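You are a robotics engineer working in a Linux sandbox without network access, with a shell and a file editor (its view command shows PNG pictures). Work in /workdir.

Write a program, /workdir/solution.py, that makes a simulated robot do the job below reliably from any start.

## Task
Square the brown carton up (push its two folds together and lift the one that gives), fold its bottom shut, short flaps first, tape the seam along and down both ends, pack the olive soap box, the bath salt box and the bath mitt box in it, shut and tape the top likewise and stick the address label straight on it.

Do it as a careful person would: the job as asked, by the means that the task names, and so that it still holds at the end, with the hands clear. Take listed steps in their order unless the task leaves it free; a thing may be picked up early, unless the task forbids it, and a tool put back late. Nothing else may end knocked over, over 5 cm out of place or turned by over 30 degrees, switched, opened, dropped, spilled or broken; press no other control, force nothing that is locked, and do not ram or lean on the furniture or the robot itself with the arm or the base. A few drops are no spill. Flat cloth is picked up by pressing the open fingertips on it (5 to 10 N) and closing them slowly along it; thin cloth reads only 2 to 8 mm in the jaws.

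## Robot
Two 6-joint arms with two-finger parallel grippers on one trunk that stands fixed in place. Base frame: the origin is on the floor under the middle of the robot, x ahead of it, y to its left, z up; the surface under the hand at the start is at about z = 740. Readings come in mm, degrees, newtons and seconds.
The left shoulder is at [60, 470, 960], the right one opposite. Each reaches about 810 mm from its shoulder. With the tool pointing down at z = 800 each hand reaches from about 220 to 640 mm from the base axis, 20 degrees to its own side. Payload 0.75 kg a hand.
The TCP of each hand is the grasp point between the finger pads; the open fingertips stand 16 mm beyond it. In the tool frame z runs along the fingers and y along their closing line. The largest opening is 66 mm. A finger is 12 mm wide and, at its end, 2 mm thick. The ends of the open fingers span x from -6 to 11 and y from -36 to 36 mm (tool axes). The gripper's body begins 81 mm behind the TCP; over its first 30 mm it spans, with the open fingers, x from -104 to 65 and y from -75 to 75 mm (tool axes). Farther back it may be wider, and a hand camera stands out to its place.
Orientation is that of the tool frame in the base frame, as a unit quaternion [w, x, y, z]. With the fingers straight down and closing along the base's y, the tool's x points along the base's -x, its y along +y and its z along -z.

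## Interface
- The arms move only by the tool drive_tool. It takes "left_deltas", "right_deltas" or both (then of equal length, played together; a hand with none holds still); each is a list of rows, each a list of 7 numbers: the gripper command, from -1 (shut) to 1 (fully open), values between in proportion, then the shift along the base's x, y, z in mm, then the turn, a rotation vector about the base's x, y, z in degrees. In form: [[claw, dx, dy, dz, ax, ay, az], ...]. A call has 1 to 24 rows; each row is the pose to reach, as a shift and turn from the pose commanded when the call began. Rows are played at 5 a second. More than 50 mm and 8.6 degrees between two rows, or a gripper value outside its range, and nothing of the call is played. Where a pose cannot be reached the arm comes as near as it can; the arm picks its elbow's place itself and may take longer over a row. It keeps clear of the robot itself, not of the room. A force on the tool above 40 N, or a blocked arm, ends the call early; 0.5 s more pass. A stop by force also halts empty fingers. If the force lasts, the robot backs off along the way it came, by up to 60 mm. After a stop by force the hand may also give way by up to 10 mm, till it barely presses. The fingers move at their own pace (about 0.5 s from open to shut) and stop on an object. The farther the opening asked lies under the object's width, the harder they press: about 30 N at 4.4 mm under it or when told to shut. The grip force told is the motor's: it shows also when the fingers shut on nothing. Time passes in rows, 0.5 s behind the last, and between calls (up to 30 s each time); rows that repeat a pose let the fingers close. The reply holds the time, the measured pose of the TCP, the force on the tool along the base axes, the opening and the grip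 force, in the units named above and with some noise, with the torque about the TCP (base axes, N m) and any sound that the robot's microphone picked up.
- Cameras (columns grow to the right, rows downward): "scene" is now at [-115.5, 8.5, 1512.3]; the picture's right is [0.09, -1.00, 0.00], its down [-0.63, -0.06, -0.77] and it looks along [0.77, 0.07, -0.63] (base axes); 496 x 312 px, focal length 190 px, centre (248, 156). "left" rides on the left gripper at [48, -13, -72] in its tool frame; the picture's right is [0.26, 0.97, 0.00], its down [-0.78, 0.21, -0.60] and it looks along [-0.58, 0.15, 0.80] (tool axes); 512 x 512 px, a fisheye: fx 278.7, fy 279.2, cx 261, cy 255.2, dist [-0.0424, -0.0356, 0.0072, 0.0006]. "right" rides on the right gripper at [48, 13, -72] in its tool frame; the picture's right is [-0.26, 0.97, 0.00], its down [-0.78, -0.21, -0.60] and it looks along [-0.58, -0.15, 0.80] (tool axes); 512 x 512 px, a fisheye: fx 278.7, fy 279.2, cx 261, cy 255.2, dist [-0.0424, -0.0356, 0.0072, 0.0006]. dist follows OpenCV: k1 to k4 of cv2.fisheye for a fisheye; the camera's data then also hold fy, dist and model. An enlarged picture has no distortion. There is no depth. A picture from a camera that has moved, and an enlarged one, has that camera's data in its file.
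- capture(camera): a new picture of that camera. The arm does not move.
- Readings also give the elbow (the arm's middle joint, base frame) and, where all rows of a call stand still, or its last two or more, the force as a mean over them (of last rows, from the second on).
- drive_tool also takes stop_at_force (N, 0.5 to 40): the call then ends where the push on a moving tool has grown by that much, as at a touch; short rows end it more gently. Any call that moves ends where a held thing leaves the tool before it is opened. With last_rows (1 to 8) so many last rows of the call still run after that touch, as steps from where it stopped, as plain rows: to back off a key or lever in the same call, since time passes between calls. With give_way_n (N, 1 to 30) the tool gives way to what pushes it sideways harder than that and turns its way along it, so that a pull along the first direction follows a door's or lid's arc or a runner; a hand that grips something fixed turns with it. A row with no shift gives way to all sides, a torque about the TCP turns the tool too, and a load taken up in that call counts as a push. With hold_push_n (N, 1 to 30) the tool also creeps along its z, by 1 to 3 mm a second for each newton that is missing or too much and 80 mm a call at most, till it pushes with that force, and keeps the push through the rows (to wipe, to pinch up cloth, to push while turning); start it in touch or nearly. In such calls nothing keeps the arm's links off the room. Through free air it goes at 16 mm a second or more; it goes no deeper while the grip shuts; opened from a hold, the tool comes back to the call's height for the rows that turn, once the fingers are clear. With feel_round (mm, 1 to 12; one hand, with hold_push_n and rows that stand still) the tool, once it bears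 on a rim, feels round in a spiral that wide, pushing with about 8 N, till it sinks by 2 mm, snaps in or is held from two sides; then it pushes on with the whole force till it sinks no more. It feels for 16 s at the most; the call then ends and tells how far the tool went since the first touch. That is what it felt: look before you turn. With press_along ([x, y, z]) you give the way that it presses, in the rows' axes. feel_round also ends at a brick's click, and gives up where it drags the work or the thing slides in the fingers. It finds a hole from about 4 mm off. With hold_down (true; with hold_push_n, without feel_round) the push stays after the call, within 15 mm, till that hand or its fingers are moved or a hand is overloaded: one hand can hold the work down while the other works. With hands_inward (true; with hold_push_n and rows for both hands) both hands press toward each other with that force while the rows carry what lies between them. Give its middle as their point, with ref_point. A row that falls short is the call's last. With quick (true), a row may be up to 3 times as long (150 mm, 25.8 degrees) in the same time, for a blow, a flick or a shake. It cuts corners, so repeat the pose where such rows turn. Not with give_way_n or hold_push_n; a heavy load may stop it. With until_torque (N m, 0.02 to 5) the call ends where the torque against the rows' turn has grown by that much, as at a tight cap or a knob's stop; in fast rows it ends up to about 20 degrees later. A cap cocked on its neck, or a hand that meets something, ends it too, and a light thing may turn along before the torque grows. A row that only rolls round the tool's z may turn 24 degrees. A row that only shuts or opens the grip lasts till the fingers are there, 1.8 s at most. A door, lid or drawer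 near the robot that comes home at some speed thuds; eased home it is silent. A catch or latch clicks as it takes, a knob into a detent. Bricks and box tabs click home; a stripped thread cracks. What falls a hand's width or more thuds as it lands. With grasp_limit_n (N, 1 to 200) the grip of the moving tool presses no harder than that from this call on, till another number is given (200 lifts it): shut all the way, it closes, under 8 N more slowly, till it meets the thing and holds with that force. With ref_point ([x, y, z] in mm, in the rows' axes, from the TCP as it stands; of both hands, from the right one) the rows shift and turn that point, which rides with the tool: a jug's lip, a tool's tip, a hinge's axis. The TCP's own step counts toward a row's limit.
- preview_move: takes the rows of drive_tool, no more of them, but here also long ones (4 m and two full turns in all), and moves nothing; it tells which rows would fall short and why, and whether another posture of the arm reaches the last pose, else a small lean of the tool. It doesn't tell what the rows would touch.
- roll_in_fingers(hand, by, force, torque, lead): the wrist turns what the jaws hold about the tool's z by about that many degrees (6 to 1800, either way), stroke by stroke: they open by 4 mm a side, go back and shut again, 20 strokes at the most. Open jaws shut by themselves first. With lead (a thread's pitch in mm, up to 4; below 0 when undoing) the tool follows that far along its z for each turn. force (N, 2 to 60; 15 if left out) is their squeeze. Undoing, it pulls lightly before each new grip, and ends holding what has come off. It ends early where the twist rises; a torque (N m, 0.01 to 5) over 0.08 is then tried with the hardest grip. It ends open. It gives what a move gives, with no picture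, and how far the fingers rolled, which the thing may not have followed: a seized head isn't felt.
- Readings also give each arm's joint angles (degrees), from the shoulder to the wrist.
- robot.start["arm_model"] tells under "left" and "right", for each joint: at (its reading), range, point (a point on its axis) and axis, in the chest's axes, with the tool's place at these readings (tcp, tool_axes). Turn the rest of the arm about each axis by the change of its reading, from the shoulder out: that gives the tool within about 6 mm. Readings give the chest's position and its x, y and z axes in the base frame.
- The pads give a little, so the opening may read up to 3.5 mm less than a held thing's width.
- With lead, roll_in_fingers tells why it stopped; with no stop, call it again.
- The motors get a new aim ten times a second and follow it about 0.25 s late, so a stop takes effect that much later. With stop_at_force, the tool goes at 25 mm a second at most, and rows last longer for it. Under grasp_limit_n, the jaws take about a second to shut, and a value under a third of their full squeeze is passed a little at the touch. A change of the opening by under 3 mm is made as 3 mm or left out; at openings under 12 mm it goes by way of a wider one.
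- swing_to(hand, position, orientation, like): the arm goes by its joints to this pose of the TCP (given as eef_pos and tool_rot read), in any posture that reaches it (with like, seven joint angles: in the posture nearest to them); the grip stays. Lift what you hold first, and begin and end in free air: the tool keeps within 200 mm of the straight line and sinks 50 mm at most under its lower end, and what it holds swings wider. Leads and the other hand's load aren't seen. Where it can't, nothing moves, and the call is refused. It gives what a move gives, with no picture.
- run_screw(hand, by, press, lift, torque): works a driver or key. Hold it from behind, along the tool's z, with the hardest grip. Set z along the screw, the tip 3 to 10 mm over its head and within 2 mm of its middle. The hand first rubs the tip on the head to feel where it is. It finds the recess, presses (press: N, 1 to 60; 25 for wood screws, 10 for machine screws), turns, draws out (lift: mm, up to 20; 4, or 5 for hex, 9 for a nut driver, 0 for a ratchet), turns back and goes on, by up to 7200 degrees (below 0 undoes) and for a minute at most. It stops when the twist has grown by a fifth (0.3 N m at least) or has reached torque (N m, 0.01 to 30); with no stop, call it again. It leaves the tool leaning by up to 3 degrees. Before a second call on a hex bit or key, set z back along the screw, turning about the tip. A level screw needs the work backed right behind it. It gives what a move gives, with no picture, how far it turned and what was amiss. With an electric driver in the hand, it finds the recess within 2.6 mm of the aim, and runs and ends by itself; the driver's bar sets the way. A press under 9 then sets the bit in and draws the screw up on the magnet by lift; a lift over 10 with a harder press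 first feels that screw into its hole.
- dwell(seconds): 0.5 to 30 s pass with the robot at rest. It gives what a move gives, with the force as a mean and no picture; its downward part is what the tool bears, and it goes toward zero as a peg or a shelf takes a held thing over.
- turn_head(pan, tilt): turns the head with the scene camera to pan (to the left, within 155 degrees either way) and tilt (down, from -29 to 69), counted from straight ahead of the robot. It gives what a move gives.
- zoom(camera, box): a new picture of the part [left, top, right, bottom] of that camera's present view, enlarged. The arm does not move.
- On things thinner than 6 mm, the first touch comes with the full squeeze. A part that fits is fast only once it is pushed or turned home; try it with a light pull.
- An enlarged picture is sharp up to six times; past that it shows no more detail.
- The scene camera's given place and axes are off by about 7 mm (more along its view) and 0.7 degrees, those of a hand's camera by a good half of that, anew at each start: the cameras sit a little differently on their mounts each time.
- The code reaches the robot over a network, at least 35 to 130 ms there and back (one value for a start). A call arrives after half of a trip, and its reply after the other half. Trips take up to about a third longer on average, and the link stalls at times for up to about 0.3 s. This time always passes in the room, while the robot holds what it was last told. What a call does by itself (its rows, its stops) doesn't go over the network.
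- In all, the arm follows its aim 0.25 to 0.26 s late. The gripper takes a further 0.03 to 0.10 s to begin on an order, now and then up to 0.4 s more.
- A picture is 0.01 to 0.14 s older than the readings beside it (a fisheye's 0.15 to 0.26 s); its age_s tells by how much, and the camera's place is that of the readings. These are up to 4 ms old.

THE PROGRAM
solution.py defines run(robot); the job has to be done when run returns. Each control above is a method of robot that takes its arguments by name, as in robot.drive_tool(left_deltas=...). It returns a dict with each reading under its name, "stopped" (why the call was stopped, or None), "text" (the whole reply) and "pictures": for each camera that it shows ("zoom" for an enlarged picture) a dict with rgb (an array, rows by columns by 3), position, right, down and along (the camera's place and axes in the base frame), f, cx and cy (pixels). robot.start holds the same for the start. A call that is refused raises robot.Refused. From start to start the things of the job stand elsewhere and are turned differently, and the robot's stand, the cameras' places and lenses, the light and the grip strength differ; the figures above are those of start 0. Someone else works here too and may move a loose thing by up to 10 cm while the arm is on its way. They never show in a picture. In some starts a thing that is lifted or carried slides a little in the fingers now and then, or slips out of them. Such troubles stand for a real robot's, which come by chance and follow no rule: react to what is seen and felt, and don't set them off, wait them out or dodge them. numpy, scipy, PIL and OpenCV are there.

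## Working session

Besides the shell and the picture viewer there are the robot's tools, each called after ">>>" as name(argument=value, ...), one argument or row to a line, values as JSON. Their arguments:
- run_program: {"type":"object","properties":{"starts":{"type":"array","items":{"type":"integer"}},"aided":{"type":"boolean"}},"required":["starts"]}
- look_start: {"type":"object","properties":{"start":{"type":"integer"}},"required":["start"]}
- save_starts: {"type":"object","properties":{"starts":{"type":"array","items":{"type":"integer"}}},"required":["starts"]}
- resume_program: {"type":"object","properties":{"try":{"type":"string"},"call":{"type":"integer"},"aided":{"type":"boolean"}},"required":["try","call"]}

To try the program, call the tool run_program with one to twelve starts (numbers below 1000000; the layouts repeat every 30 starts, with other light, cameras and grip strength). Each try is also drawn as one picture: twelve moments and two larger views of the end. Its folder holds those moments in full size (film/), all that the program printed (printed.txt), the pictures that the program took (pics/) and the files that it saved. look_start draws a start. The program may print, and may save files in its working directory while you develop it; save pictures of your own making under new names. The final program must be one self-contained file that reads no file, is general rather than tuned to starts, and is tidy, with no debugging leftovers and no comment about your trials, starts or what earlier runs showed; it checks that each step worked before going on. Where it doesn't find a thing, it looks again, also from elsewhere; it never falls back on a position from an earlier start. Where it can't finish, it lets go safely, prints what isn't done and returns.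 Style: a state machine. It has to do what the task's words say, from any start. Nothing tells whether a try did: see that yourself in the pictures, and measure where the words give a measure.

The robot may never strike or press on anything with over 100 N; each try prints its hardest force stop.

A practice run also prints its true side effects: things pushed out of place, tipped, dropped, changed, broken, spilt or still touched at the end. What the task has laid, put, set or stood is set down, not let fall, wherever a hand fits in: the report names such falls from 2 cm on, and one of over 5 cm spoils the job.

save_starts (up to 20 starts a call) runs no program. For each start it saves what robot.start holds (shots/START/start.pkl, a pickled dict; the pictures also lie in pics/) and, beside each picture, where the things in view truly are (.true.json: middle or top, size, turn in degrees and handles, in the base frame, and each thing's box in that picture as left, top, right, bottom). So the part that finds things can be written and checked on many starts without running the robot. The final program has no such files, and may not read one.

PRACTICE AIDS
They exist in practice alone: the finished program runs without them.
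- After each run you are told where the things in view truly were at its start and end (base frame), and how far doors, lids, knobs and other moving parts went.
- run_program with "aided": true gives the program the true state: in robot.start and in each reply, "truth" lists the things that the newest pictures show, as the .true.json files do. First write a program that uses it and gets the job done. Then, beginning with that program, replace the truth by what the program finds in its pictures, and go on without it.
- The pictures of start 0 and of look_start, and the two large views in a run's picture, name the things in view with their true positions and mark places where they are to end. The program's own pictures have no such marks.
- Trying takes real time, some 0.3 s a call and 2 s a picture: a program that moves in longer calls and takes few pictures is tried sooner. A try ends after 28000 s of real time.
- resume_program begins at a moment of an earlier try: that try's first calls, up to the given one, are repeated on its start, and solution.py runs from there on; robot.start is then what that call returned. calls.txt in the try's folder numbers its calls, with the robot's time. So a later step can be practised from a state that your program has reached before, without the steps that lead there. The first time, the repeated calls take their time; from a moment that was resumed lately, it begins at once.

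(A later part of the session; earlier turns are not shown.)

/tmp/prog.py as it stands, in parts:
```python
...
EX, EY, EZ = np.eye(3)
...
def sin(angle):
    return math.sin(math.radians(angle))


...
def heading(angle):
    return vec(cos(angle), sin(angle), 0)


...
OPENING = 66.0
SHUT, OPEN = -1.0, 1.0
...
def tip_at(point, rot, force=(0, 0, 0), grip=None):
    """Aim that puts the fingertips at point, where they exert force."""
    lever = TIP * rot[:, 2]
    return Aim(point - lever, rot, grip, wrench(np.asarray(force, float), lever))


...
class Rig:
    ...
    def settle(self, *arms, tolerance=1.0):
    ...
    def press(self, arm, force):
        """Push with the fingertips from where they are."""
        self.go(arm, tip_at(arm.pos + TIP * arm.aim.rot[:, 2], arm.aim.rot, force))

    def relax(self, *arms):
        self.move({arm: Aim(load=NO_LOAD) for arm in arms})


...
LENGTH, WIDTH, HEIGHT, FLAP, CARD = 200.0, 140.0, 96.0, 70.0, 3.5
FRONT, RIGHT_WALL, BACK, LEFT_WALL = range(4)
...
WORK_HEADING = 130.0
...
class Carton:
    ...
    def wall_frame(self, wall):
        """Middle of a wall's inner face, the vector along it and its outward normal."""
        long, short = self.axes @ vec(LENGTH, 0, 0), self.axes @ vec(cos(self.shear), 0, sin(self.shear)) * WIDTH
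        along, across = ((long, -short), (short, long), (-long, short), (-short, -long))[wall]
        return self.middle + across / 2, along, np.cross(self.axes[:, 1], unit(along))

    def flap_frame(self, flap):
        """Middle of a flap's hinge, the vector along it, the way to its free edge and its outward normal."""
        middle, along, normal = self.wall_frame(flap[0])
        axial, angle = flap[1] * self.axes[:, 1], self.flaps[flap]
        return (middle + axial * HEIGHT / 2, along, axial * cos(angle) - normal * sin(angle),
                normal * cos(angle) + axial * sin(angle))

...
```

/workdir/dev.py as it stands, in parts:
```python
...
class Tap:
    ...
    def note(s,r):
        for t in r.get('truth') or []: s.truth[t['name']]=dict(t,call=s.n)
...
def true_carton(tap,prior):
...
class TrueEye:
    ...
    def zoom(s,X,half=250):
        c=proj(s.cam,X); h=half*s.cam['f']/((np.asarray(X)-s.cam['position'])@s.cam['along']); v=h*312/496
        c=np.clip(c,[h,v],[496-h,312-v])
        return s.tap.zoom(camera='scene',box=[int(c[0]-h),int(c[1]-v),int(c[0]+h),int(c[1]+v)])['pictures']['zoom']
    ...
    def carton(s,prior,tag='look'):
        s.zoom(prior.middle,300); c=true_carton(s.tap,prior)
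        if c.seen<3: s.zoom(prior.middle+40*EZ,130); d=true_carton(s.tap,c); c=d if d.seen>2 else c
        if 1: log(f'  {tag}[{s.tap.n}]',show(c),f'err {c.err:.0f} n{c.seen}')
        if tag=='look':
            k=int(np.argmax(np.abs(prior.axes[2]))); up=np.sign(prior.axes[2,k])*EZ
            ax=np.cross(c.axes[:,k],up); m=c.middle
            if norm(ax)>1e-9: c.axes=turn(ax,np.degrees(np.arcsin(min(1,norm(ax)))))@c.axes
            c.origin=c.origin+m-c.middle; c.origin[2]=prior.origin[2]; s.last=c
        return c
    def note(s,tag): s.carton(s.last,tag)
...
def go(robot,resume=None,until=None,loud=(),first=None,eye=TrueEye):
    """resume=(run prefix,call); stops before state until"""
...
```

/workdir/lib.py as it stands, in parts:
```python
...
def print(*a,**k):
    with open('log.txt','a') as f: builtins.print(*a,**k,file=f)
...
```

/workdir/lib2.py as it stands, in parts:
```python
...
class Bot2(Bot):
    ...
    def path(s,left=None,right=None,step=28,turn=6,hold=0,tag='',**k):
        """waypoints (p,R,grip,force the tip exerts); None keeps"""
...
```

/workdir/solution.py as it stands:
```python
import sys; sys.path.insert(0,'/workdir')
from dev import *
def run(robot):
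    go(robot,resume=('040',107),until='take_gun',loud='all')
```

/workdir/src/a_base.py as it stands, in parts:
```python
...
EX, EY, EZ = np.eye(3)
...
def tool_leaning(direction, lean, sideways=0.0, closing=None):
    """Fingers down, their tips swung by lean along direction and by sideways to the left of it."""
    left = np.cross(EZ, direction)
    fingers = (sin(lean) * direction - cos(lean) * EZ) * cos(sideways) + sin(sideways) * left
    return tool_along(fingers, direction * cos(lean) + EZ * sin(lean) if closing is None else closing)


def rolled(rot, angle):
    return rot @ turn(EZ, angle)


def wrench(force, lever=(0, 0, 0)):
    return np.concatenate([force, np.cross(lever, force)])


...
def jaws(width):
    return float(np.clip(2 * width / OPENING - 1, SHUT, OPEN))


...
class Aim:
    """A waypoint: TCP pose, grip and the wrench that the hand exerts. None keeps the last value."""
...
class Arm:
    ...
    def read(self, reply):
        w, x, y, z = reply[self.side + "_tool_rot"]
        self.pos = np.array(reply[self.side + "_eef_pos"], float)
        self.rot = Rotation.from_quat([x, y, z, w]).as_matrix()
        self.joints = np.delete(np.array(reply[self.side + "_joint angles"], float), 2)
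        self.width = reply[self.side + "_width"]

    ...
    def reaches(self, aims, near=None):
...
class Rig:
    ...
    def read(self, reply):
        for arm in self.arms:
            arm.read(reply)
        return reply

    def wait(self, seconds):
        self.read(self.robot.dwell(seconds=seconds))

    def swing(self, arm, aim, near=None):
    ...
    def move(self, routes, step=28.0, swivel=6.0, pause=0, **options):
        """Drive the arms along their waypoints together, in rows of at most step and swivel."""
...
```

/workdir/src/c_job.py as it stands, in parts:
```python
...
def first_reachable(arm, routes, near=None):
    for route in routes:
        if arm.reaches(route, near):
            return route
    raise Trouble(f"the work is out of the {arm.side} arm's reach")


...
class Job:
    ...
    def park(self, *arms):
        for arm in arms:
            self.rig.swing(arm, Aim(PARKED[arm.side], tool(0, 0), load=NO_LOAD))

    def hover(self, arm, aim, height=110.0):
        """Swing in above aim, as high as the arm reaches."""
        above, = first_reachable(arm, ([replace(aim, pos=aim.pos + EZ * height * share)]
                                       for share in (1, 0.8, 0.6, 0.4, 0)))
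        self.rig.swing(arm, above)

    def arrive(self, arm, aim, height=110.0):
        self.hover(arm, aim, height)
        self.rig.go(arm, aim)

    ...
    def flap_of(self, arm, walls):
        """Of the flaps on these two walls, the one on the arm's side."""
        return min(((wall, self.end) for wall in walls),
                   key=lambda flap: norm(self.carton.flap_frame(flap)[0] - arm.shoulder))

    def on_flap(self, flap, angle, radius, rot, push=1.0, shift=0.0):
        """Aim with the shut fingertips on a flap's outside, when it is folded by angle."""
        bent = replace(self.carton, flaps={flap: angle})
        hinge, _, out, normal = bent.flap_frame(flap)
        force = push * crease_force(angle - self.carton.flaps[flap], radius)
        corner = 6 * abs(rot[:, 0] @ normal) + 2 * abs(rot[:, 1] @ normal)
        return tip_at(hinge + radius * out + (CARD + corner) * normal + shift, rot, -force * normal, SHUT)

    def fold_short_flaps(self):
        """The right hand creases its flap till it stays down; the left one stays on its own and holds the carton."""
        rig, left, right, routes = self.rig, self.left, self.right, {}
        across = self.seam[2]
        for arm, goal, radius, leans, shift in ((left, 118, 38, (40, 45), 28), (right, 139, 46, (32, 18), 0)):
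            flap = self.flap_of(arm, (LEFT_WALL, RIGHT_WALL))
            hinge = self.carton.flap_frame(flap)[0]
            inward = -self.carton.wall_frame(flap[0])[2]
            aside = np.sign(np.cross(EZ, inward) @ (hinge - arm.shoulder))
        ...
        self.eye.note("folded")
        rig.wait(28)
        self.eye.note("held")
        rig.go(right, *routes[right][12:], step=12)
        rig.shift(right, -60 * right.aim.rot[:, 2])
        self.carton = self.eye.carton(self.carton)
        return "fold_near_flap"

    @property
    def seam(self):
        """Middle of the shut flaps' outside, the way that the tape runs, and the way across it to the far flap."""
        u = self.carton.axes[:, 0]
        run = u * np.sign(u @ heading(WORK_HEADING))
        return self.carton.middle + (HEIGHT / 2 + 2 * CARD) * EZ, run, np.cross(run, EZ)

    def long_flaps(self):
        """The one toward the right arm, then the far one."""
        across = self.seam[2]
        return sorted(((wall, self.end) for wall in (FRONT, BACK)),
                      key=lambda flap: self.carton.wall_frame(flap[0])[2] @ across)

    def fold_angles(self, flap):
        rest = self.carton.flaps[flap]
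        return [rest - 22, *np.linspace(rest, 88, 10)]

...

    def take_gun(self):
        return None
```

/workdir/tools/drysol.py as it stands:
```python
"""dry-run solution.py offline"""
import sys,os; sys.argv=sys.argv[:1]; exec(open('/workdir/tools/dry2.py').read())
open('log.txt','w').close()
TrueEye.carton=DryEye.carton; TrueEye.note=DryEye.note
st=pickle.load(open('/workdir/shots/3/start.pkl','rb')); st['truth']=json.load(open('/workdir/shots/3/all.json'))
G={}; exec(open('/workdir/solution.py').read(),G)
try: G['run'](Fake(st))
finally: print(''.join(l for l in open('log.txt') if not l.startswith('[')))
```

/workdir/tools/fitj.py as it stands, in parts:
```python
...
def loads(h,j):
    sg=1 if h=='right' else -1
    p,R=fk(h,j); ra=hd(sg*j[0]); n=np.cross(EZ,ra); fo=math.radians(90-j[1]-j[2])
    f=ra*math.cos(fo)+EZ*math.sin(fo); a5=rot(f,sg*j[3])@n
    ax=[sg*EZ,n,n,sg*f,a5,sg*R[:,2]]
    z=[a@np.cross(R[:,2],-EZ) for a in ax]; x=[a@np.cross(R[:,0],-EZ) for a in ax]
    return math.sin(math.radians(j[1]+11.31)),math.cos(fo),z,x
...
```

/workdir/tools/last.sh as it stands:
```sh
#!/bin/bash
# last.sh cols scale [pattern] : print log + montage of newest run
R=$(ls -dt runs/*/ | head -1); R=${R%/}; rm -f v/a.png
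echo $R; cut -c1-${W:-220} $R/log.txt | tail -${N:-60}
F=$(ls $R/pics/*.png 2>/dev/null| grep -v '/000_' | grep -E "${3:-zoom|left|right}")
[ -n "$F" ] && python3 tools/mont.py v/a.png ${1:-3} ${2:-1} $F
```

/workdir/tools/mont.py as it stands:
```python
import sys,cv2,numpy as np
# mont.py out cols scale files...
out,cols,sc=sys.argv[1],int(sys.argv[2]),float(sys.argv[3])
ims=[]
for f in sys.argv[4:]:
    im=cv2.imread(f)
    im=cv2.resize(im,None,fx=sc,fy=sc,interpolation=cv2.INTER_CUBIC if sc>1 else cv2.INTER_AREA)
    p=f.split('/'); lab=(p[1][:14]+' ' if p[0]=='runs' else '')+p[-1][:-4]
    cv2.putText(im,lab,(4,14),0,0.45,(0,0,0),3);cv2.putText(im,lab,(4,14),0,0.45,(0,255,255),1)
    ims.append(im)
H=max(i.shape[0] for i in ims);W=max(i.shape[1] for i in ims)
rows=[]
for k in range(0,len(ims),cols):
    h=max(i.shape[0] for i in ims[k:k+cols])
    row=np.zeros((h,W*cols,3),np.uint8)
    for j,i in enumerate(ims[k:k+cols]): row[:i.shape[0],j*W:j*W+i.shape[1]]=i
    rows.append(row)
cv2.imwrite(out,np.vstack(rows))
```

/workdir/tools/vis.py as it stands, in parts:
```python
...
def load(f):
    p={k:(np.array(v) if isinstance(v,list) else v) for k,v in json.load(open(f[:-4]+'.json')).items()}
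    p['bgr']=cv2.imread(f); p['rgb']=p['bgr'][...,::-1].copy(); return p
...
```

>>> resume_program(
  try="040_start3",
  call=107,
  aided=true,
)

```text
start 3: the program ran to its end; ended at 271 s after 29 calls; force stops 0; side effects: parcel left bottom is still touched; parcel back bottom is still touched; picture: runs/044_start3/film.png
truly, at the start (base frame, mm): olive soap box middle [395.0, 375.0, 776.0], turned -132.0 degrees; brown carton inside top [439.0, 23.0, 813.0], turned -89.0 degrees; bath salt box middle [426.0, 293.0, 781.0], turned -132.0 degrees; bath mitt box middle [507.0, 267.0, 779.0], turned -132.0 degrees; address label middle [475.0, -552.0, 815.0], turned -69.0 degrees; brown carton back bottom flap middle [400.0, -118.0, 751.0], turned to 0.0 degrees (shut 90.0, open 0.0); brown carton back wall middle [484.0, -116.0, 751.0], turned to 178.0 degrees (shut 90.0, open 0.0); brown carton front bottom flap middle [397.0, 22.0, 742.0], turned to 0.0 degrees (shut 90.0, open 0.0); brown carton left bottom flap middle [400.0, 52.0, 748.0], turned to 0.0 degrees (shut 90.0, open 0.0); brown carton left wall middle [480.0, 54.0, 748.0], turned to 2.0 degrees (shut 90.0, open 0.0); brown carton back top flap middle [568.0, -114.0, 751.0], turned to 0.0 degrees (shut 90.0, open 0.0); red tape gun middle [432.0, -338.0, 769.0], turned -8.0 degrees; gift board middle [439.0, 308.0, 744.0], turned -132.0 degrees; brown carton front top flap middle [565.0, 26.0, 742.0], turned to 0.0 degrees (shut 90.0, open 0.0); brown carton left top flap middle [560.0, 56.0, 748.0], turned to 0.0 degrees (shut 90.0, open 0.0)
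truly, at the end (base frame, mm): brown carton middle [367.0, -55.0, 860.0], turned -35.0 degrees; olive soap box middle [395.0, 375.0, 776.0], turned -132.0 degrees; brown carton inside top [407.0, 4.0, 902.0], turned -35.0 degrees; bath salt box middle [426.0, 293.0, 781.0], turned -132.0 degrees; bath mitt box middle [507.0, 267.0, 779.0], turned -132.0 degrees; address label middle [475.0, -552.0, 815.0], turned -69.0 degrees; brown carton back bottom flap middle [453.0, 61.0, 943.0], turned to -1.2 degrees (shut 90.0, open 0.0); brown carton left bottom flap middle [354.0, 39.0, 901.0], turned to 94.4 degrees (shut 90.0, open 0.0); brown carton back wall middle [453.0, 60.0, 860.0], turned to 92.4 degrees (shut 90.0, open 0.0); brown carton left wall middle [326.0, 61.0, 859.0], turned to 87.6 degrees (shut 90.0, open 0.0); brown carton right bottom flap middle [465.0, -34.0, 908.0], turned to 83.8 degrees (shut 90.0, open 0.0); brown carton front bottom flap middle [366.0, -54.0, 943.0], turned to 0.6 degrees (shut 90.0, open 0.0); brown carton back top flap middle [453.0, 60.0, 776.0], turned to -0.5 degrees (shut 90.0, open 0.0); brown carton left top flap middle [326.0, 60.0, 779.0], turned to -0.0 degrees (shut 90.0, open 0.0); brown carton right wall middle [494.0, -55.0, 860.0], turned to 87.6 degrees (shut 90.0, open 0.0); brown carton front top flap middle [367.0, -55.0, 776.0], turned to 0.5 degrees (shut 90.0, open 0.0)
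truly, parts that move: brown carton back bottom flap turns from 90 (shut) to 0 (open) degrees: 0 at the start, -46 to 16.3 on the way, -1.2 at the end; brown carton back wall turns from 90 (shut) to 0 (open) degrees: 178 at the start, 87.3 to 178 on the way, 92.4 at the end; brown carton front bottom flap turns from 90 (shut) to 0 (open) degrees: 0 at the start, -1.4 to 1.6 on the way, 0.6 at the end; brown carton left bottom flap turns from 90 (shut) to 0 (open) degrees: 0 at the start, 0 to 115.9 on the way, 94.4 at the end; brown carton left wall turns from 90 (shut) to 0 (open) degrees: 2 at the start, 2 to 92.7 on the way, 87.6 at the end; brown carton back top flap turns from 90 (shut) to 0 (open) degrees: 0 at the start, -1.3 to 14.2 on the way, -0.5 at the end; brown carton front top flap turns from 90 (shut) to 0 (open) degrees: 0 at the start, -3.2 to 4.5 on the way, 0.5 at the end; brown carton left top flap turns from 90 (shut) to 0 (open) degrees: 0 at the start, 0 to 0 on the way, -0 at the end
```

```bash
cd /workdir && tools/last.sh 3 1
```

```text
runs/044_start3
== fold_short_flaps @107
[108] swing L p(298,80,1023) e[0.3 0.5 0.6] F(1,-2,4) w30.4 
[109] swing R p(462,-114,1004) e[-2.6  2.   1.3] F(-14,-8,-4) w0.0 
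[110] drive L p(298,80,953) e[-0.6  0.5  1. ] F(1,-2,3) w0.0 R p(464,-115,960) e[-1.3  1.1 -0.6] F(17,10,2) w0.0 
[111] drive L p(350,51,915) e[-6.3 -5.9  2.6] F(-2,-5,8) w0.0 R p(424,-71,899) e[ 2.5 -2.8  0.1] F(2,4,5) w0.0 
[112] drive L p(350,55,902) e[-5.  -3.3 -2. ] F(-2,-4,13) w0.0 R p(428,-76,890) e[ 2.  -2.9 -0.4] F(-1,3,6) w0.0 
  folded[113] mid(392,-16,859) u-53 uz=0 vz=-90 th=93 B(-1,130,-42,112) T(-1,0,0,0) err 6 n11
[114] dwell 
  held[115] mid(392,-16,859) u-53 uz=0 vz=-90 th=93 B(-1,139,-42,112) T(-1,0,0,0) err 6 n11
[116] drive R p(433,-82,958) e[ 0.1 -1.3  0.6] F(-6,-4,-1) w0.0 
[117] drive R p(452,-103,1011) e[-0.7 -0.3  1.2] F(-14,-8,-4) w0.0 
  look[118] mid(391,-16,859) u-54 uz=-0 vz=-90 th=93 B(-1,84,-42,112) T(-1,0,2,0) err 6 n11
== fold_near_flap @118
[119] swing R p(290,-70,1038) e[-0.4  0.1 -0.5] F(3,9,1) w0.0 
[120] drive R p(289,-71,969) e[-1.6 -0.9  0.6] F(0,1,5) w0.0 
[121] drive R p(344,-33,921) e[-1.2 -3.4 -4.9] F(-8,-12,5) w0.0 
  near[122] mid(423,10,862) u-39 uz=2 vz=-87 th=87 B(2,84,-42,115) T(-3,0,14,0) err 6 n11
[123] drive R p(339,-42,897) e[ -4.7  -8.9 -24.5] F(0,0,2) w0.0 
[124] drive L p(356,58,906) e[0.5 0.2 2.2] F(2,0,-2) w0.0 
[125] drive L p(326,89,962) e[-0.7 -0.5  0.6] F(5,-8,-2) w0.0 
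  look[126] mid(413,9,859) u-38 uz=0 vz=-90 th=87 B(1,84,-42,75) T(1,0,2,0) err 6 n11
== fold_far_flap @126
[127] drive L p(325,90,1010) e[-1.7 -0.  -1.9] F(1,0,-6) w0.0 
[128] swing L p(446,130,1022) e[-1.   0.2 -0.5] F(-6,6,-2) w0.0 
[129] drive L p(448,131,947) e[0.5 0.5 4.4] F(1,-2,4) w34.0 
[130] drive L p(411,65,940) e[36.  29.2 13.3] F(8,4,11) w35.6 R p(336,-48,890) e[ -7.6 -14.4 -31.7] F(-4,-6,1) w0.0 
[131] drive L p(412,65,933) e[37.7 29.1  6.7] F(8,4,11) w35.6 R p(336,-48,889) e[ -7.6 -14.6 -31.9] F(-4,-6,1) w0.0 
  far[132] mid(411,1,859) u-36 uz=-0 vz=-90 th=88 B(1,84,16,79) T(4,0,-1,0) err 5 n11
[133] drive L p(409,73,916) e[ -3.4   7.8 -17.2] F(-2,-1,16) w34.4 
[134] drive R p(312,-74,961) e[-0.7 -1.6 -0.5] F(5,8,-3) w0.0 
[135] swing R p(250,-650,1100) e[ 0.   0.1 -0.5] F(1,-1,-4) w0.0 
  look[136] mid(410,3,859) u-35 uz=0 vz=-90 th=88 B(1,84,-1,94) T(0,0,0,0) err 5 n11
== take_gun @136
```

```bash
cd /workdir && ls runs/044_start3/pics runs/044_start3/film; python3 tools/mont.py v/a.png 2 1.6 $(ls runs/044_start3/pics/*zoom*.png | sed -n '3,6p')
```

```text
runs/044_start3/film:
00_197s.png
01_197s.png
02_208s.png
03_208s.png
04_238s.png
05_238s.png
06_251s.png
07_251s.png
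08_265s.png
09_265s.png
10_271s.png
11_271s.png

runs/044_start3/pics:
135_zoom.json
135_zoom.png
142_zoom.json
142_zoom.png
145_zoom.json
145_zoom.png
148_zoom.json
148_zoom.png
152_zoom.json
152_zoom.png
157_zoom.json
157_zoom.png
164_zoom.json
164_zoom.png
168_zoom.json
168_zoom.png
```

View /workdir/v/a.png

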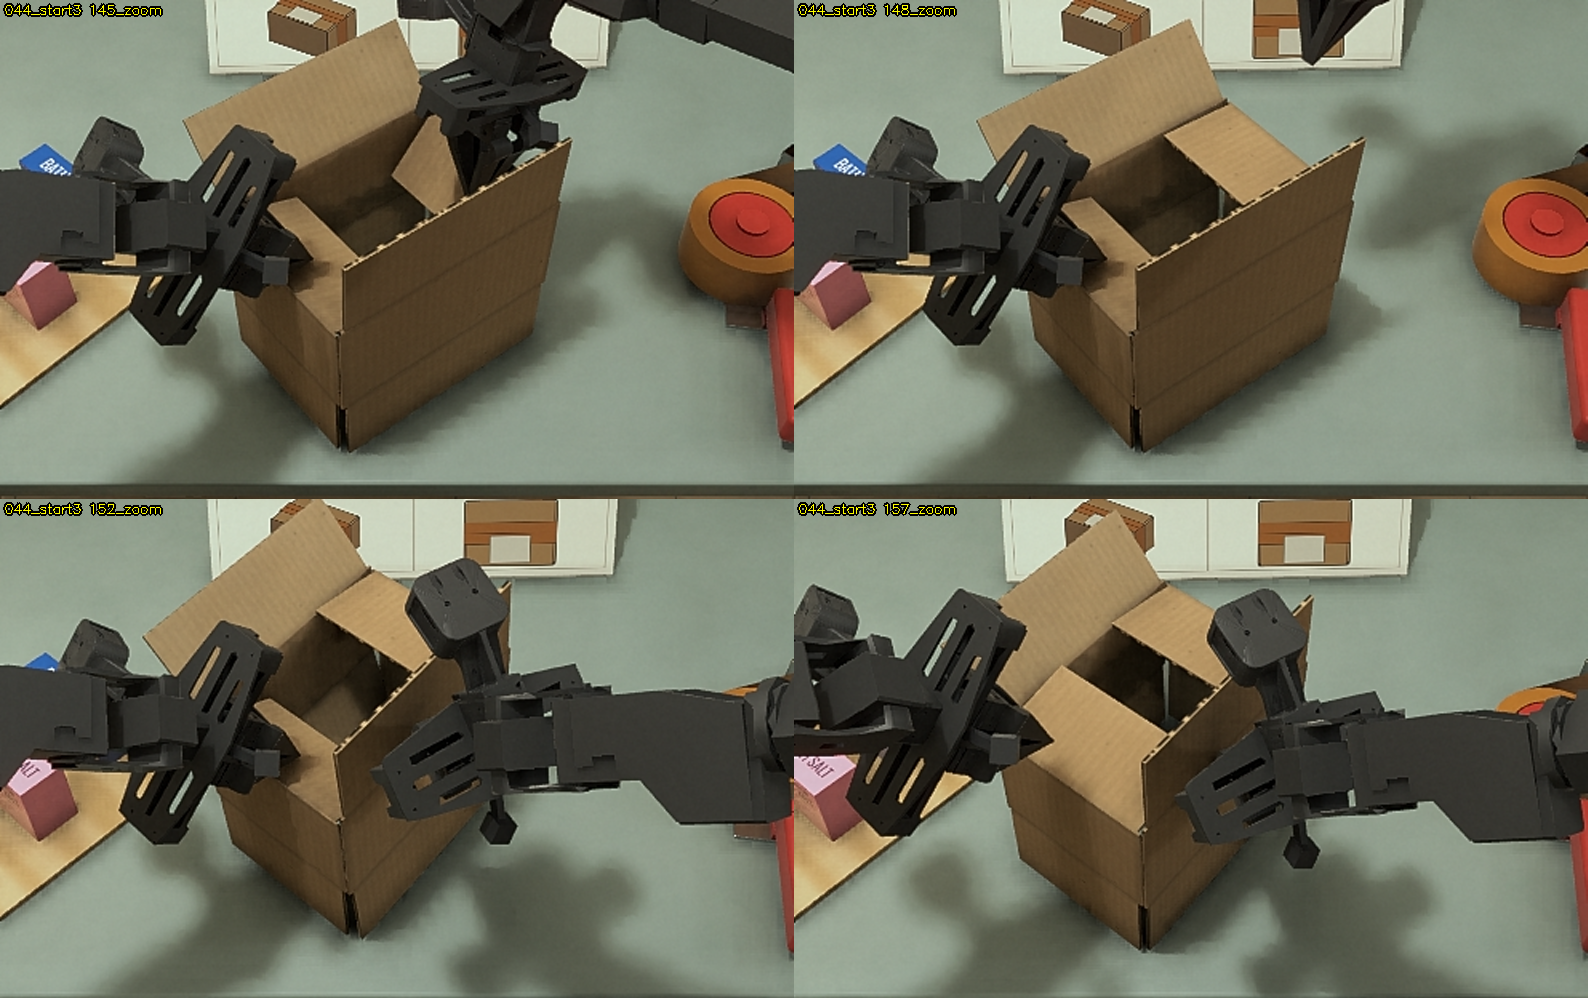

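```bash
cd /workdir && cut -c1-200 runs/042_start3/log.txt; echo; cut -c1-200 runs/041_start3/log.txt; python3 - <<'E'
import json
T=json.load(open('shots/3/all.json'))
for t in T:
    if 'carton' in t['name']: print({k:v for k,v in t.items() if k not in('box',)})
E
```

```text
== fold_near_flap @118
[119] swing L p(397,-8,1019) e[-2.6 -0.3  0.7] F(-10,13,-5) w0.0 
[120] drive L p(397,-6,952) e[-2.3  1.2  0.7] F(12,-18,2) w65.5 
[121] drive L p(397,-6,951) e[-1.9  1.3 -0.4] F(-2,3,-2) w65.5 
[122] drive L p(398,-8,954) e[-0.7 -0.   2.9] F(-10,14,-5) w65.5 
[123] drive L p(399,-8,952) e[ 0.  -0.5  0.1] F(-10,14,-3) w65.5 
[124] drive L p(399,-5,893) e[ -0.4   2.7 -13.3] F(2,-2,6) w65.7 
  held[125] mid(378,-14,859) u-49 uz=0 vz=-90 th=90 B(0,107,-42,105) T(0,0,1,0) err 5 n11
[126] swing R p(293,-81,1021) e[-0.4  0.   0.2] F(-1,0,4) w0.0 
[127] drive R p(293,-81,952) e[0.1 0.4 1.2] F(1,0,2) w0.0 
[128] drive L p(405,1,887) e[  5.6   8.7 -19.7] F(-1,7,2) w65.2 R p(338,-43,912) e[ -4.9  -3.2 -13.3] F(-6,-7,4) w0.0 
  near[129] mid(405,20,859) u-46 uz=0 vz=-90 th=87 B(-6,116,-42,102) T(-2,0,2,0) err 6 n11
[130] drive R p(330,-53,881) e[ -8.7 -10.2 -30.7] F(1,0,4) w0.0 
[131] drive L p(402,-7,1005) e[ 2.5  0.3 -1.7] F(-11,15,-6) w65.5 
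  look[132] mid(399,16,859) u-46 uz=0 vz=-90 th=88 B(-1,76,-42,74) T(0,0,0,0) err 6 n11
== fold_far_flap @132
[133] drive L p(457,127,945) e[ 6.  -3.7  2.4] F(1,-1,6) w33.5 
[134] drive L p(398,70,929) e[32.8 21.8  2.1] F(4,4,9) w34.9 R p(327,-58,874) e[-11.2 -15.3 -37.3] F(-3,-6,2) w0.0 
[135] drive L p(399,71,922) e[33.8 22.9 -4.8] F(4,4,8) w34.9 R p(327,-58,874) e[-11.5 -15.4 -37.6] F(-2,-4,2) w0.0 
  far[136] mid(406,-1,859) u-30 uz=-0 vz=-90 th=90 B(-1,76,6,89) T(1,0,-1,0) err 5 n11
[137] drive L p(401,72,917) e[ 2.   1.5 -5.3] F(-6,4,27) w34.0 
[138] drive R p(302,-77,951) e[-0.5  0.4 -0.8] F(5,7,-3) w0.0 
[139] swing R p(251,-650,1100) e[ 0.7  0.1 -0.2] F(2,1,-3) w0.0 
  look[140] mid(400,-16,858) u-30 uz=-0 vz=-89 th=87 B(-1,76,-23,93) T(7,0,-15,0) err 6 n11
== take_gun @140
== None @140

== fold_long_flaps @118
[119] swing L p(430,103,1014) e[-0.5 -0.2  1.1] F(0,-1,4) w0.0 
[120] swing R p(317,-105,1029) e[ 0.3 -0.2  0.1] F(1,0,3) w0.0 
[121] drive L p(430,103,948) e[-0.8  0.2  4.4] F(1,0,5) w34.0 R p(316,-104,960) e[-0.4  0.7  1.1] F(0,0,3) w0.0 
[122] drive L p(377,61,970) e[13.4 13.6 -1.6] F(2,12,12) w35.8 R p(373,-82,939) e[ 10.5 -15.3  -8.9] F(-10,-18,6) w0.0 
  half[123] mid(421,-11,859) u-21 uz=-0 vz=-90 th=90 B(10,76,12,74) T(-1,0,2,0) err 5 n11
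[124] drive L p(394,71,932) e[54.9 43.5  5.1] F(3,18,19) w37.2 R p(381,-78,914) e[ 10.1 -18.8 -10.1] F(-6,-19,13) w0.0 
  shut[125] mid(424,-2,858) u-21 uz=-0 vz=-90 th=90 B(1,77,12,75) T(-7,0,9,0) err 5 n11
[126] drive L p(393,83,912) e[ -1.4  12.  -20.3] F(-1,3,12) w34.6 
[127] drive R p(333,-92,963) e[ 0.1  0.1 -0.9] F(5,7,-3) w0.0 
[128] swing R p(250,-650,1100) e[ 0.4  0.3 -0.4] F(1,-1,-4) w0.0 
  look[129] mid(392,-26,874) u-29 uz=-0 vz=-75 th=87 B(-1,76,-2,101) T(-1,0,0,0) err 5 n11
== take_gun @129
== None @129
{'name': 'brown carton inside', 'top': [439.0, 23.0, 813.0], 'size': [188.0, 128.0], 'yaw': -89.0}
{'name': 'brown carton back bottom flap', 'centre': [400.0, -118.0, 751.0], 'handles': [[374.0, -151.0, 751.0]], 'moves': 'turns', 'axis': [0.02, -1.0, 0.0], 'pivot': [436.0, -117.0, 751.0], 'now': 0.0, 'shut_open': [90.0, 0.0]}
{'name': 'brown carton back wall', 'centre': [484.0, -116.0, 751.0], 'moves': 'turns', 'axis': [-1.0, -0.02, 0.0], 'pivot': [487.0, -216.0, 749.0], 'now': 178.0, 'shut_open': [90.0, 0.0]}
{'name': 'brown carton front bottom flap', 'centre': [397.0, 22.0, 742.0], 'handles': [[369.0, 53.0, 742.0]], 'moves': 'turns', 'axis': [-0.02, 1.0, 0.0], 'pivot': [433.0, 23.0, 742.0], 'now': 0.0, 'shut_open': [90.0, 0.0]}
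{'name': 'brown carton left bottom flap', 'centre': [400.0, 52.0, 748.0], 'handles': [[374.0, 29.0, 749.0]], 'moves': 'turns', 'axis': [0.02, -1.0, 0.03], 'pivot': [436.0, 53.0, 748.0], 'now': 0.0, 'shut_open': [90.0, 0.0]}
{'name': 'brown carton left wall', 'centre': [480.0, 54.0, 748.0], 'moves': 'turns', 'axis': [-1.0, -0.02, 0.0], 'pivot': [482.0, -16.0, 749.0], 'now': 2.0, 'shut_open': [90.0, 0.0]}
{'name': 'brown carton back top flap', 'centre': [568.0, -114.0, 751.0], 'handles': [[595.0, -113.0, 751.0]], 'moves': 'turns', 'axis': [-0.02, 1.0, 0.0], 'pivot': [532.0, -115.0, 751.0], 'now': 0.0, 'shut_open': [90.0, 0.0]}
{'name': 'brown carton front top flap', 'centre': [565.0, 26.0, 742.0], 'handles': [[592.0, 26.0, 742.0]], 'moves': 'turns', 'axis': [0.02, -1.0, 0.0], 'pivot': [529.0, 25.0, 742.0], 'now': 0.0, 'shut_open': [90.0, 0.0]}
{'name': 'brown carton left top flap', 'centre': [560.0, 56.0, 748.0], 'handles': [[587.0, 56.0, 748.0]], 'moves': 'turns', 'axis': [-0.02, 1.0, -0.03], 'pivot': [524.0, 55.0, 748.0], 'now': 0.0, 'shut_open': [90.0, 0.0]}
```

```bash
cd /workdir && for d in runs/012* runs/005* runs/039* runs/04[0-4]*; do echo $d; stat -c '%y %n' $d/solution.py $d/log.txt $d/film.png $d/state.pkl 2>/dev/null | cut -c12-19,36-; ls -l --time-style=full-iso $d/pics | sed -n '2p;$p' | awk '{print $7,$9}'; tail -1 $d/calls.txt | cut -c1-100; done; ls runs/044_start3; head -5 runs/044_start3/calls.txt | cut -c1-200
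```

```text
runs/012_start1
13:26:37 runs/012_start1/solution.py
00:00:00 runs/012_start1/film.png
13:29:38 runs/012_start1/state.pkl
00:00:00.000000000 000_left.json
00:00:00.000000000 000_scene.png
162 191.2 s drive_tool
runs/012_start6
13:26:36 runs/012_start6/solution.py
00:00:00 runs/012_start6/film.png
13:29:30 runs/012_start6/state.pkl
00:00:00.000000000 000_left.json
00:00:00.000000000 000_scene.png
162 180.5 s drive_tool
runs/012_start8
13:26:35 runs/012_start8/solution.py
00:00:00 runs/012_start8/film.png
13:29:26 runs/012_start8/state.pkl
00:00:00.000000000 000_left.json
00:00:00.000000000 000_scene.png
162 175.9 s drive_tool
runs/005_start14
13:07:19 runs/005_start14/solution.py
00:00:00 runs/005_start14/film.png
13:09:27 runs/005_start14/state.pkl
00:00:00.000000000 000_left.json
00:00:00.000000000 105_right.png
90 105.7 s swing_to
runs/005_start6
13:07:18 runs/005_start6/solution.py
00:00:00 runs/005_start6/film.png
13:09:21 runs/005_start6/state.pkl
00:00:00.000000000 000_left.json
00:00:00.000000000 105_right.png
90 102.1 s swing_to
runs/039_start3
15:13:38 runs/039_start3/solution.py
15:17:39 runs/039_start3/log.txt
00:00:00 runs/039_start3/film.png
15:17:09 runs/039_start3/state.pkl
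00:00:00.000000000 000_left.json
00:00:00.000000000 116_zoom.png
105 167.3 s drive_tool
runs/040_start3
15:18:53 runs/040_start3/solution.py
15:24:03 runs/040_start3/log.txt
00:00:00 runs/040_start3/film.png
15:24:03 runs/040_start3/state.pkl
00:00:00.000000000 095_zoom.json
00:00:00.000000000 145_zoom.png
118 217.6 s zoom
runs/041_start3
15:27:44 runs/041_start3/solution.py
15:30:36 runs/041_start3/log.txt
00:00:00 runs/041_start3/film.png
15:30:36 runs/041_start3/state.pkl
00:00:00.000000000 147_zoom.json
00:00:00.000000000 160_zoom.png
129 237.4 s zoom
runs/042_start3
15:33:47 runs/042_start3/solution.py
15:34:45 runs/042_start3/log.txt
00:00:00 runs/042_start3/film.png
15:34:45 runs/042_start3/state.pkl
00:00:00.000000000 148_zoom.json
00:00:00.000000000 172_zoom.png
140 254.0 s zoom
runs/043_start3
15:43:18 runs/043_start3/solution.py
15:47:02 runs/043_start3/log.txt
00:00:00 runs/043_start3/film.png
15:45:23 runs/043_start3/state.pkl
00:00:00.000000000 134_zoom.json
00:00:00.000000000 159_zoom.png
129 250.6 s zoom
runs/044_start3
15:51:42 runs/044_start3/solution.py
15:54:20 runs/044_start3/log.txt
00:00:00 runs/044_start3/film.png
15:54:20 runs/044_start3/state.pkl
00:00:00.000000000 135_zoom.json
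00:00:00.000000000 168_zoom.png
136 271.0 s zoom
calls.txt
film
film.png
log.txt
pics
printed.txt
solution.py
state.pkl
1 2.4 s swing_to
2 5.0 s swing_to
3 6.1 s turn_head
4 6.2 s capture
5 8.7 s swing_to
```

```bash
cd /workdir
python3 - <<'E'
s=open('src/c_job.py').read()
a=s.index('    def fold_short_flaps(self'); b=s.index('    @property\n    def seam')
s=s[:a]+'''    def fold_pair(self, routes, returns, seconds):
        """Fold two facing flaps at once, so that their pushes cancel, and keep them bent till the creases set."""
        rig = self.rig
        for arm, route in routes.items():
            self.hover(arm, route[0], 70)
        rig.move({arm: route[0] for arm, route in routes.items()})
        rig.move({arm: route[1:] for arm, route in routes.items()}, step=7, pause=2)
        self.eye.note("folded")
        rig.wait(seconds)
        self.eye.note("held")
        rig.move(returns, step=12)
        rig.move({arm: Aim(arm.aim.pos - 60 * arm.aim.rot[:, 2]) for arm in rig.arms})
        self.park(*rig.arms)
        self.carton = self.eye.carton(self.carton)

    def fold_short_flaps(self, goals=(121, 139), seconds=120):
        routes, returns = {}, {}
        for arm, goal in zip(self.rig.arms, goals):
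            flap = self.flap_of(arm, (LEFT_WALL, RIGHT_WALL))
            hinge = self.carton.flap_frame(flap)[0]
            inward = -self.carton.wall_frame(flap[0])[2]
            aside = np.sign(np.cross(EZ, inward) @ (hinge - arm.shoulder))
            roll = 0 if tool_leaning(inward, 0)[:, 0] @ self.carton.axes[:, 2] < 0 else 180

            def route(sideways):
                def pose(angle, push):
                    rot = tool_leaning(inward, np.interp(angle, (30, 90), (32, 18)),
                                       aside * sideways * np.interp(angle, (30, 110), (1, 0.4)))
                    return self.on_flap(flap, angle, 46, rolled(rot, roll), push)
                return ([pose(a, 1) for a in np.linspace(self.carton.flaps[flap] - 20, goal, 12)]
                        + [pose(a, 0) for a in np.linspace(goal, 55, 4)[1:]])

            found = first_reachable(arm, (route(sideways) for sideways in (0, 8, 16, 24, 32)))
            routes[arm], returns[arm] = found[:12], found[12:]
        self.fold_pair(routes, returns, seconds)
        return "fold_long_flaps"

'''+s[b:]
a=s.index('    def fold_angles(self'); b=s.index('    def take_gun')
s=s[:a]+'''    def fold_long_flaps(self, seconds=30):
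        routes, returns = {}, {}
        for arm, flap in zip((self.right, self.left), self.long_flaps()):
            rest = self.carton.flaps[flap]
            inward = -self.carton.wall_frame(flap[0])[2]
            angles = [rest - 20, 0, *np.linspace(10, 90, 9)]

            def route(lean, sideways, roll):
                rot = rolled(tool_leaning(inward, lean, sideways), roll)
                return ([self.on_flap(flap, a, np.interp(a, (0, 50), (56, 44)), rot) for a in angles]
                        + [self.on_flap(flap, a, 44, rot, 0) for a in (70, 50, 30)])

            found = first_reachable(arm, (route(lean, arm.sign * -sideways, roll) for sideways, lean in
                                          ((0, 40), (15, 36), (30, 33), (45, 30)) for roll in (-90, 0, 180)))
            routes[arm], returns[arm] = found[:-3], found[-3:]
            routes[arm][-1].load = wrench(-8 * EZ)
        self.fold_pair(routes, returns, seconds)
        return "take_gun"

'''+s[b:]
open('src/c_job.py','w').write(s)
s=open('src/a_base.py').read()
s=s.replace('''        self.read(self.robot.dwell(seconds=seconds))
''','''        parts = math.ceil(seconds / 30)
        for _ in range(parts):
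            self.read(self.robot.dwell(seconds=seconds / parts))
''')
open('src/a_base.py','w').write(s)
E
python3 tools/drysol.py 2>&1 | tail -5; cat > /tmp/dbg.py <<'E'
import sys; sys.path.insert(0,'/workdir')
from dev import *
saves=pickle.load(open(glob.glob('/workdir/runs/040*/state.pkl')[0],'rb')); s=pickle.loads(saves[107])
for arm,flap in zip((s.right,s.left),s.long_flaps()):
  inward=-s.carton.wall_frame(flap[0])[2]
  for sw,lean in ((0,40),(15,36),(30,33),(45,30),(-15,36),(-30,33),(-45,30)):
    print(arm.side,sw,[arm.reaches([s.on_flap(flap,a,50,rolled(tool_leaning(inward,lean,-arm.sign*sw),roll)) for a in (s.carton.flaps[flap]-20,0,45,90)]) for roll in (-90,0,180,90)])
E
python3 /tmp/dbg.py
```

```text
== fold_short_flaps @107
== fold_long_flaps @119
== take_gun @129

right 0 [True, True, True, True]
right 15 [True, True, True, True]
right 30 [True, True, True, True]
right 45 [True, True, True, True]
right -15 [True, True, True, False]
right -30 [True, True, True, True]
right -45 [True, True, True, True]
left 0 [False, False, False, False]
left 15 [True, True, True, True]
left 30 [True, True, True, True]
left 45 [True, True, True, True]
left -15 [False, False, False, False]
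left -30 [False, False, False, False]
left -45 [False, False, False, False]
```

>>> resume_program(
  try="040_start3",
  call=107,
  aided=true,
)

```text
start 3: the program ran to its end; ended at 366 s after 30 calls; force stops 0; side effects: none; picture: runs/045_start3/film.png
truly, at the start (base frame, mm): olive soap box middle [395.0, 375.0, 776.0], turned -132.0 degrees; brown carton inside top [439.0, 23.0, 813.0], turned -89.0 degrees; bath salt box middle [426.0, 293.0, 781.0], turned -132.0 degrees; bath mitt box middle [507.0, 267.0, 779.0], turned -132.0 degrees; address label middle [475.0, -552.0, 815.0], turned -69.0 degrees; brown carton back bottom flap middle [400.0, -118.0, 751.0], turned to 0.0 degrees (shut 90.0, open 0.0); brown carton back wall middle [484.0, -116.0, 751.0], turned to 178.0 degrees (shut 90.0, open 0.0); brown carton front bottom flap middle [397.0, 22.0, 742.0], turned to 0.0 degrees (shut 90.0, open 0.0); brown carton left bottom flap middle [400.0, 52.0, 748.0], turned to 0.0 degrees (shut 90.0, open 0.0); brown carton left wall middle [480.0, 54.0, 748.0], turned to 2.0 degrees (shut 90.0, open 0.0); brown carton back top flap middle [568.0, -114.0, 751.0], turned to 0.0 degrees (shut 90.0, open 0.0); red tape gun middle [432.0, -338.0, 769.0], turned -8.0 degrees; gift board middle [439.0, 308.0, 744.0], turned -132.0 degrees; brown carton front top flap middle [565.0, 26.0, 742.0], turned to 0.0 degrees (shut 90.0, open 0.0); brown carton left top flap middle [560.0, 56.0, 748.0], turned to 0.0 degrees (shut 90.0, open 0.0)
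truly, at the end (base frame, mm): brown carton middle [348.0, -33.0, 859.0], turned -47.0 degrees; olive soap box middle [395.0, 375.0, 776.0], turned -132.0 degrees; brown carton inside top [400.0, 16.0, 901.0], turned -47.0 degrees; bath salt box middle [426.0, 293.0, 781.0], turned -132.0 degrees; bath mitt box middle [507.0, 267.0, 779.0], turned -132.0 degrees; address label middle [475.0, -552.0, 815.0], turned -69.0 degrees; label feeder middle [511.0, -538.0, 777.0], turned -69.0 degrees
truly, parts that move: brown carton back bottom flap turns from 90 (shut) to 0 (open) degrees: 0 at the start, -41.9 to 15.4 on the way, 0.6 at the end; brown carton back wall turns from 90 (shut) to 0 (open) degrees: 178 at the start, 89.6 to 178 on the way, 92.5 at the end; brown carton front bottom flap turns from 90 (shut) to 0 (open) degrees: 0 at the start, 0 to 1.7 on the way, 1.4 at the end; brown carton left bottom flap turns from 90 (shut) to 0 (open) degrees: 0 at the start, 0 to 121.7 on the way, 72.7 at the end; brown carton left wall turns from 90 (shut) to 0 (open) degrees: 2 at the start, 2 to 90.4 on the way, 87.5 at the end; brown carton back top flap turns from 90 (shut) to 0 (open) degrees: 0 at the start, -1.5 to 2.7 on the way, 1.6 at the end; brown carton front top flap turns from 90 (shut) to 0 (open) degrees: 0 at the start, -1.7 to 1.6 on the way, -1.4 at the end; brown carton left top flap turns from 90 (shut) to 0 (open) degrees: 0 at the start, 0 to 0 on the way, 0 at the end
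```

```bash
cd /workdir && tools/last.sh 3 1
```

```text
runs/045_start3
== fold_short_flaps @107
[108] swing L p(298,81,1031) e[ 0.1  0.6 -0. ] F(0,0,3) w30.4 
[109] swing R p(462,-115,1004) e[-2.6  1.9  1.2] F(-14,-8,-4) w0.0 
[110] drive L p(297,80,962) e[-0.6 -0.5  0.8] F(1,0,4) w0.0 R p(464,-116,960) e[-1.2  0.8 -0.6] F(18,10,1) w0.0 
[111] drive L p(340,31,901) e[-1.9 -0.7 -0.4] F(3,-4,6) w0.0 R p(428,-77,887) e[ 2.1 -4.  -2.7] F(2,5,6) w0.0 
  folded[112] mid(382,-17,859) u-49 uz=0 vz=-90 th=90 B(0,138,-42,112) T(2,0,0,0) err 6 n11
[113] dwell 
[114] dwell 
[115] dwell 
[116] dwell 
  held[117] mid(382,-18,859) u-50 uz=-0 vz=-90 th=90 B(0,138,-42,122) T(2,0,0,0) err 6 n11
[118] drive L p(337,38,949) e[ 0.8  0.5 -0.7] F(6,-10,0) w0.0 R p(427,-76,950) e[ 0.6 -2.   0. ] F(-10,-7,-2) w0.0 
[119] drive L p(318,58,1002) e[-0.6  0.5 -2. ] F(2,-2,-5) w0.0 R p(444,-93,1005) e[-0.5  0.   1.5] F(-13,-9,-4) w0.0 
[120] swing L p(250,650,1100) e[0.2 0.5 0. ] F(6,5,4) w0.0 
[121] swing R p(251,-649,1100) e[ 0.6  0.6 -0.2] F(4,-5,4) w0.0 
  look[123] mid(381,-16,859) u-50 uz=0 vz=-90 th=92 B(0,0,-41,0) T(1,0,0,0) err 0 n1
== fold_long_flaps @123
[124] swing R p(300,-88,1037) e[ 0.1 -0.8 -0.4] F(0,-2,3) w0.0 
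[125] swing L p(476,72,1008) e[-2.9 -2.   0.4] F(-14,9,-4) w0.0 
[126] drive L p(479,74,940) e[ 0.7 -0.2  2. ] F(2,-1,2) w0.0 R p(300,-87,970) e[-0.1  0.5  1.8] F(0,0,4) w0.0 
[127] drive L p(464,65,924) e[59.9 53.1 -1.9] F(14,10,8) w0.0 R p(340,-45,920) e[-15.2  -3.8  -5.8] F(-14,-16,11) w0.0 
[128] drive L p(466,68,916) e[ 61.6  56.8 -10. ] F(14,10,10) w0.0 R p(342,-44,919) e[-13.6  -2.2  -6.3] F(-14,-17,16) w0.0 
  folded[129] mid(410,5,859) u-48 uz=-0 vz=-90 th=88 B(2,84,4,73) T(-1,0,2,0) err 5 n11
[130] dwell stopped (left hand): the arm was blocked (hand on something outside); the commanded pose is now the measured one
  held[131] mid(411,6,859) u-48 uz=-0 vz=-90 th=88 B(2,84,1,73) T(-2,0,3,0) err 5 n11
[132] drive L p(486,78,974) e[61.4 48.5 14.6] F(-13,8,-3) w0.0 R p(325,-54,971) e[-9.9  5.  12.3] F(5,9,-2) w0.0 
[133] drive L p(504,112,1019) e[62.9 48.9 12.6] F(0,0,-5) w0.0 R p(294,-78,1017) e[-10.8   4.7  12.3] F(4,8,-2) w0.0 
[134] swing L p(251,650,1100) e[0.6 0.  0.2] F(5,5,3) w0.0 
[135] swing R p(250,-649,1100) e[ 0.2  0.6 -0.5] F(0,-1,-4) w0.0 
  look[137] mid(402,15,859) u-51 uz=0 vz=-90 th=92 B(0,0,-41,0) T(1,0,0,0) err 0 n1
== take_gun @137
```

```bash
cd /workdir
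python3 - <<'E'
s=open('src/c_job.py').read()
a=s.index('    def fold_pair(self'); b=s.index('    def take_gun')
s=s[:a]+'''    def fold_short_flaps(self, goal=132):
        """Both at once, so that the pushes cancel."""
        rig, routes = self.rig, {}
        for arm in rig.arms:
            flap = self.flap_of(arm, (LEFT_WALL, RIGHT_WALL))
            hinge = self.carton.flap_frame(flap)[0]
            inward = -self.carton.wall_frame(flap[0])[2]
            aside = np.sign(np.cross(EZ, inward) @ (hinge - arm.shoulder))
            roll = 0 if tool_leaning(inward, 0)[:, 0] @ self.carton.axes[:, 2] < 0 else 180

            def route(sideways):
                def pose(angle, push):
                    rot = tool_leaning(inward, np.interp(angle, (30, 90), (32, 18)),
                                       aside * sideways * np.interp(angle, (30, 110), (1, 0.4)))
                    return self.on_flap(flap, angle, 46, rolled(rot, roll), push)
                return ([pose(a, 1) for a in np.linspace(self.carton.flaps[flap] - 20, goal, 12)]
                        + [pose(a, 0) for a in np.linspace(goal, 45, 4)[1:]])

            routes[arm] = first_reachable(arm, (route(sideways) for sideways in (0, 8, 16, 24, 32)))
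        for arm, route in routes.items():
            self.hover(arm, route[0], 70)
        rig.move({arm: route[0] for arm, route in routes.items()})
        rig.move({arm: route[1:12] for arm, route in routes.items()}, step=7, pause=3)
        rig.move({arm: route[12:] for arm, route in routes.items()}, step=12)
        rig.move({arm: Aim(arm.aim.pos - 60 * arm.aim.rot[:, 2]) for arm in rig.arms})
        self.park(*rig.arms)
        self.carton = self.eye.carton(self.carton)
        return "fold_near_flap"

    @property
    def seam(self):
        """Middle of the shut flaps' outside, the way that the tape runs, and the way across it to the far flap."""
        u = self.carton.axes[:, 0]
        run = u * np.sign(u @ heading(WORK_HEADING))
        return self.carton.middle + (HEIGHT / 2 + CARD) * EZ, run, np.cross(run, EZ)

    def long_flaps(self):
        """The one toward the right arm, then the far one."""
        across = self.seam[2]
        return sorted(((wall, self.end) for wall in (FRONT, BACK)),
                      key=lambda flap: self.carton.wall_frame(flap[0])[2] @ across)

    def long_fold(self, arm, flap, shift):
        """The fingertips slide toward the hinge as they push, and their friction keeps the carton on its feet."""
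        rest = self.carton.flaps[flap]
        inward = -self.carton.wall_frame(flap[0])[2]
        angles = [rest - 20, rest, *np.linspace(max(rest, 0), 90, 10)[1:]]
        radii = [np.interp(a, (min(rest, -1), 0, 20, 55), (62, 56, 45, 32)) for a in angles]
        return first_reachable(arm, ([self.on_flap(flap, a, r, rot, shift=shift) for a, r in zip(angles, radii)]
                                     for lean, sideways in ((45, 0), (40, 15), (35, 30), (30, 45)) for roll in (-90, 0, 180)
                                     for rot in [rolled(tool_leaning(inward, lean, -arm.sign * sideways), roll)]))

    def fold_near_flap(self):
        """The left hand keeps both short flaps down while the right one folds a long flap over them."""
        rig, left, right = self.rig, self.left, self.right
        top, run, across = self.seam
        near, far = self.long_flaps()

        def holding(lean):
            rot = rolled(tool_leaning(-run, lean, -9), 180)
            low = top + 26 * across + run - (7 + OPENING / 2 * sin(lean)) * EZ
            return [tip_at(low + 100 * EZ, rot, grip=OPEN), tip_at(low + 48 * EZ, rot), tip_at(low, rot)]

        hold = first_reachable(left, (holding(lean) for lean in (10, 14, 18, 22, 26)))
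        fold = self.long_fold(right, near, 0 * run)
        self.hover(left, hold[0], 30)
        rig.go(left, *hold[:2])
        rig.settle(left, tolerance=1.5)
        rig.go(left, hold[2], step=9)
        self.eye.note("held")
        self.arrive(right, fold[0], 70)
        rig.go(right, *fold[1:5], step=4)
        self.eye.note("30")
        rig.go(right, *fold[5:], step=5, pause=1)
        self.eye.note("near")
        rig.press(right, -14 * EZ)
        rig.go(left, *hold[1::-1], step=14)
        self.carton = self.eye.carton(replace(self.carton, flaps={**self.carton.flaps, near: 88.0}))
        return "fold_far_flap"

    def fold_far_flap(self):
        rig, left, right = self.rig, self.left, self.right
        run = self.seam[1]
        near, far = self.long_flaps()
        fold = self.long_fold(left, far, 0 * run)
        self.arrive(left, fold[0], 100)
        rig.go(left, *fold[1:], step=5, pause=1)
        self.eye.note("far")
        rig.press(left, -10 * EZ)
        rig.wait(10)
        self.eye.note("both")
        rig.relax(*rig.arms)
        rig.move({arm: Aim(arm.aim.pos + 30 * EZ - 70 * arm.aim.rot[:, 2]) for arm in rig.arms}, step=12)
        self.park(*rig.arms)
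        self.carton = self.eye.carton(replace(self.carton, flaps={**self.carton.flaps, near: 52.0, far: 52.0}))
        return "take_gun"

'''+s[b:]
open('src/c_job.py','w').write(s)
s=open('dev.py').read()
s=s.replace("        if c.seen<3: s.zoom(prior.middle+40*EZ,130); d=true_carton(s.tap,c); c=d if d.seen>2 else c\n",
"""        for off,half in ((40*EZ,130),(60*EZ+60*EY,70),(60*EZ-60*EY,70)):
            if c.seen<3: s.zoom(prior.middle+off,half); d=true_carton(s.tap,c); c=d if d.seen>2 else c
""")
open('dev.py','w').write(s)
E
sed -i "s/resume=('040',107)/resume=('040',118),first='fold_near_flap'/" solution.py; python3 tools/drysol.py 2>&1 | tail -5; python3 - <<'E'
import sys; sys.path.insert(0,'/workdir')
from dev import *
print(tool_leaning(heading(-50),14,-9)[:,2]@heading(40), rolled(tool_leaning(heading(-50),14,-9),180)[:,0]@heading(40))
E
```

```text
== fold_near_flap @118
== fold_far_flap @127
== take_gun @137

-0.1564344650402308 -0.9876883405951378
```

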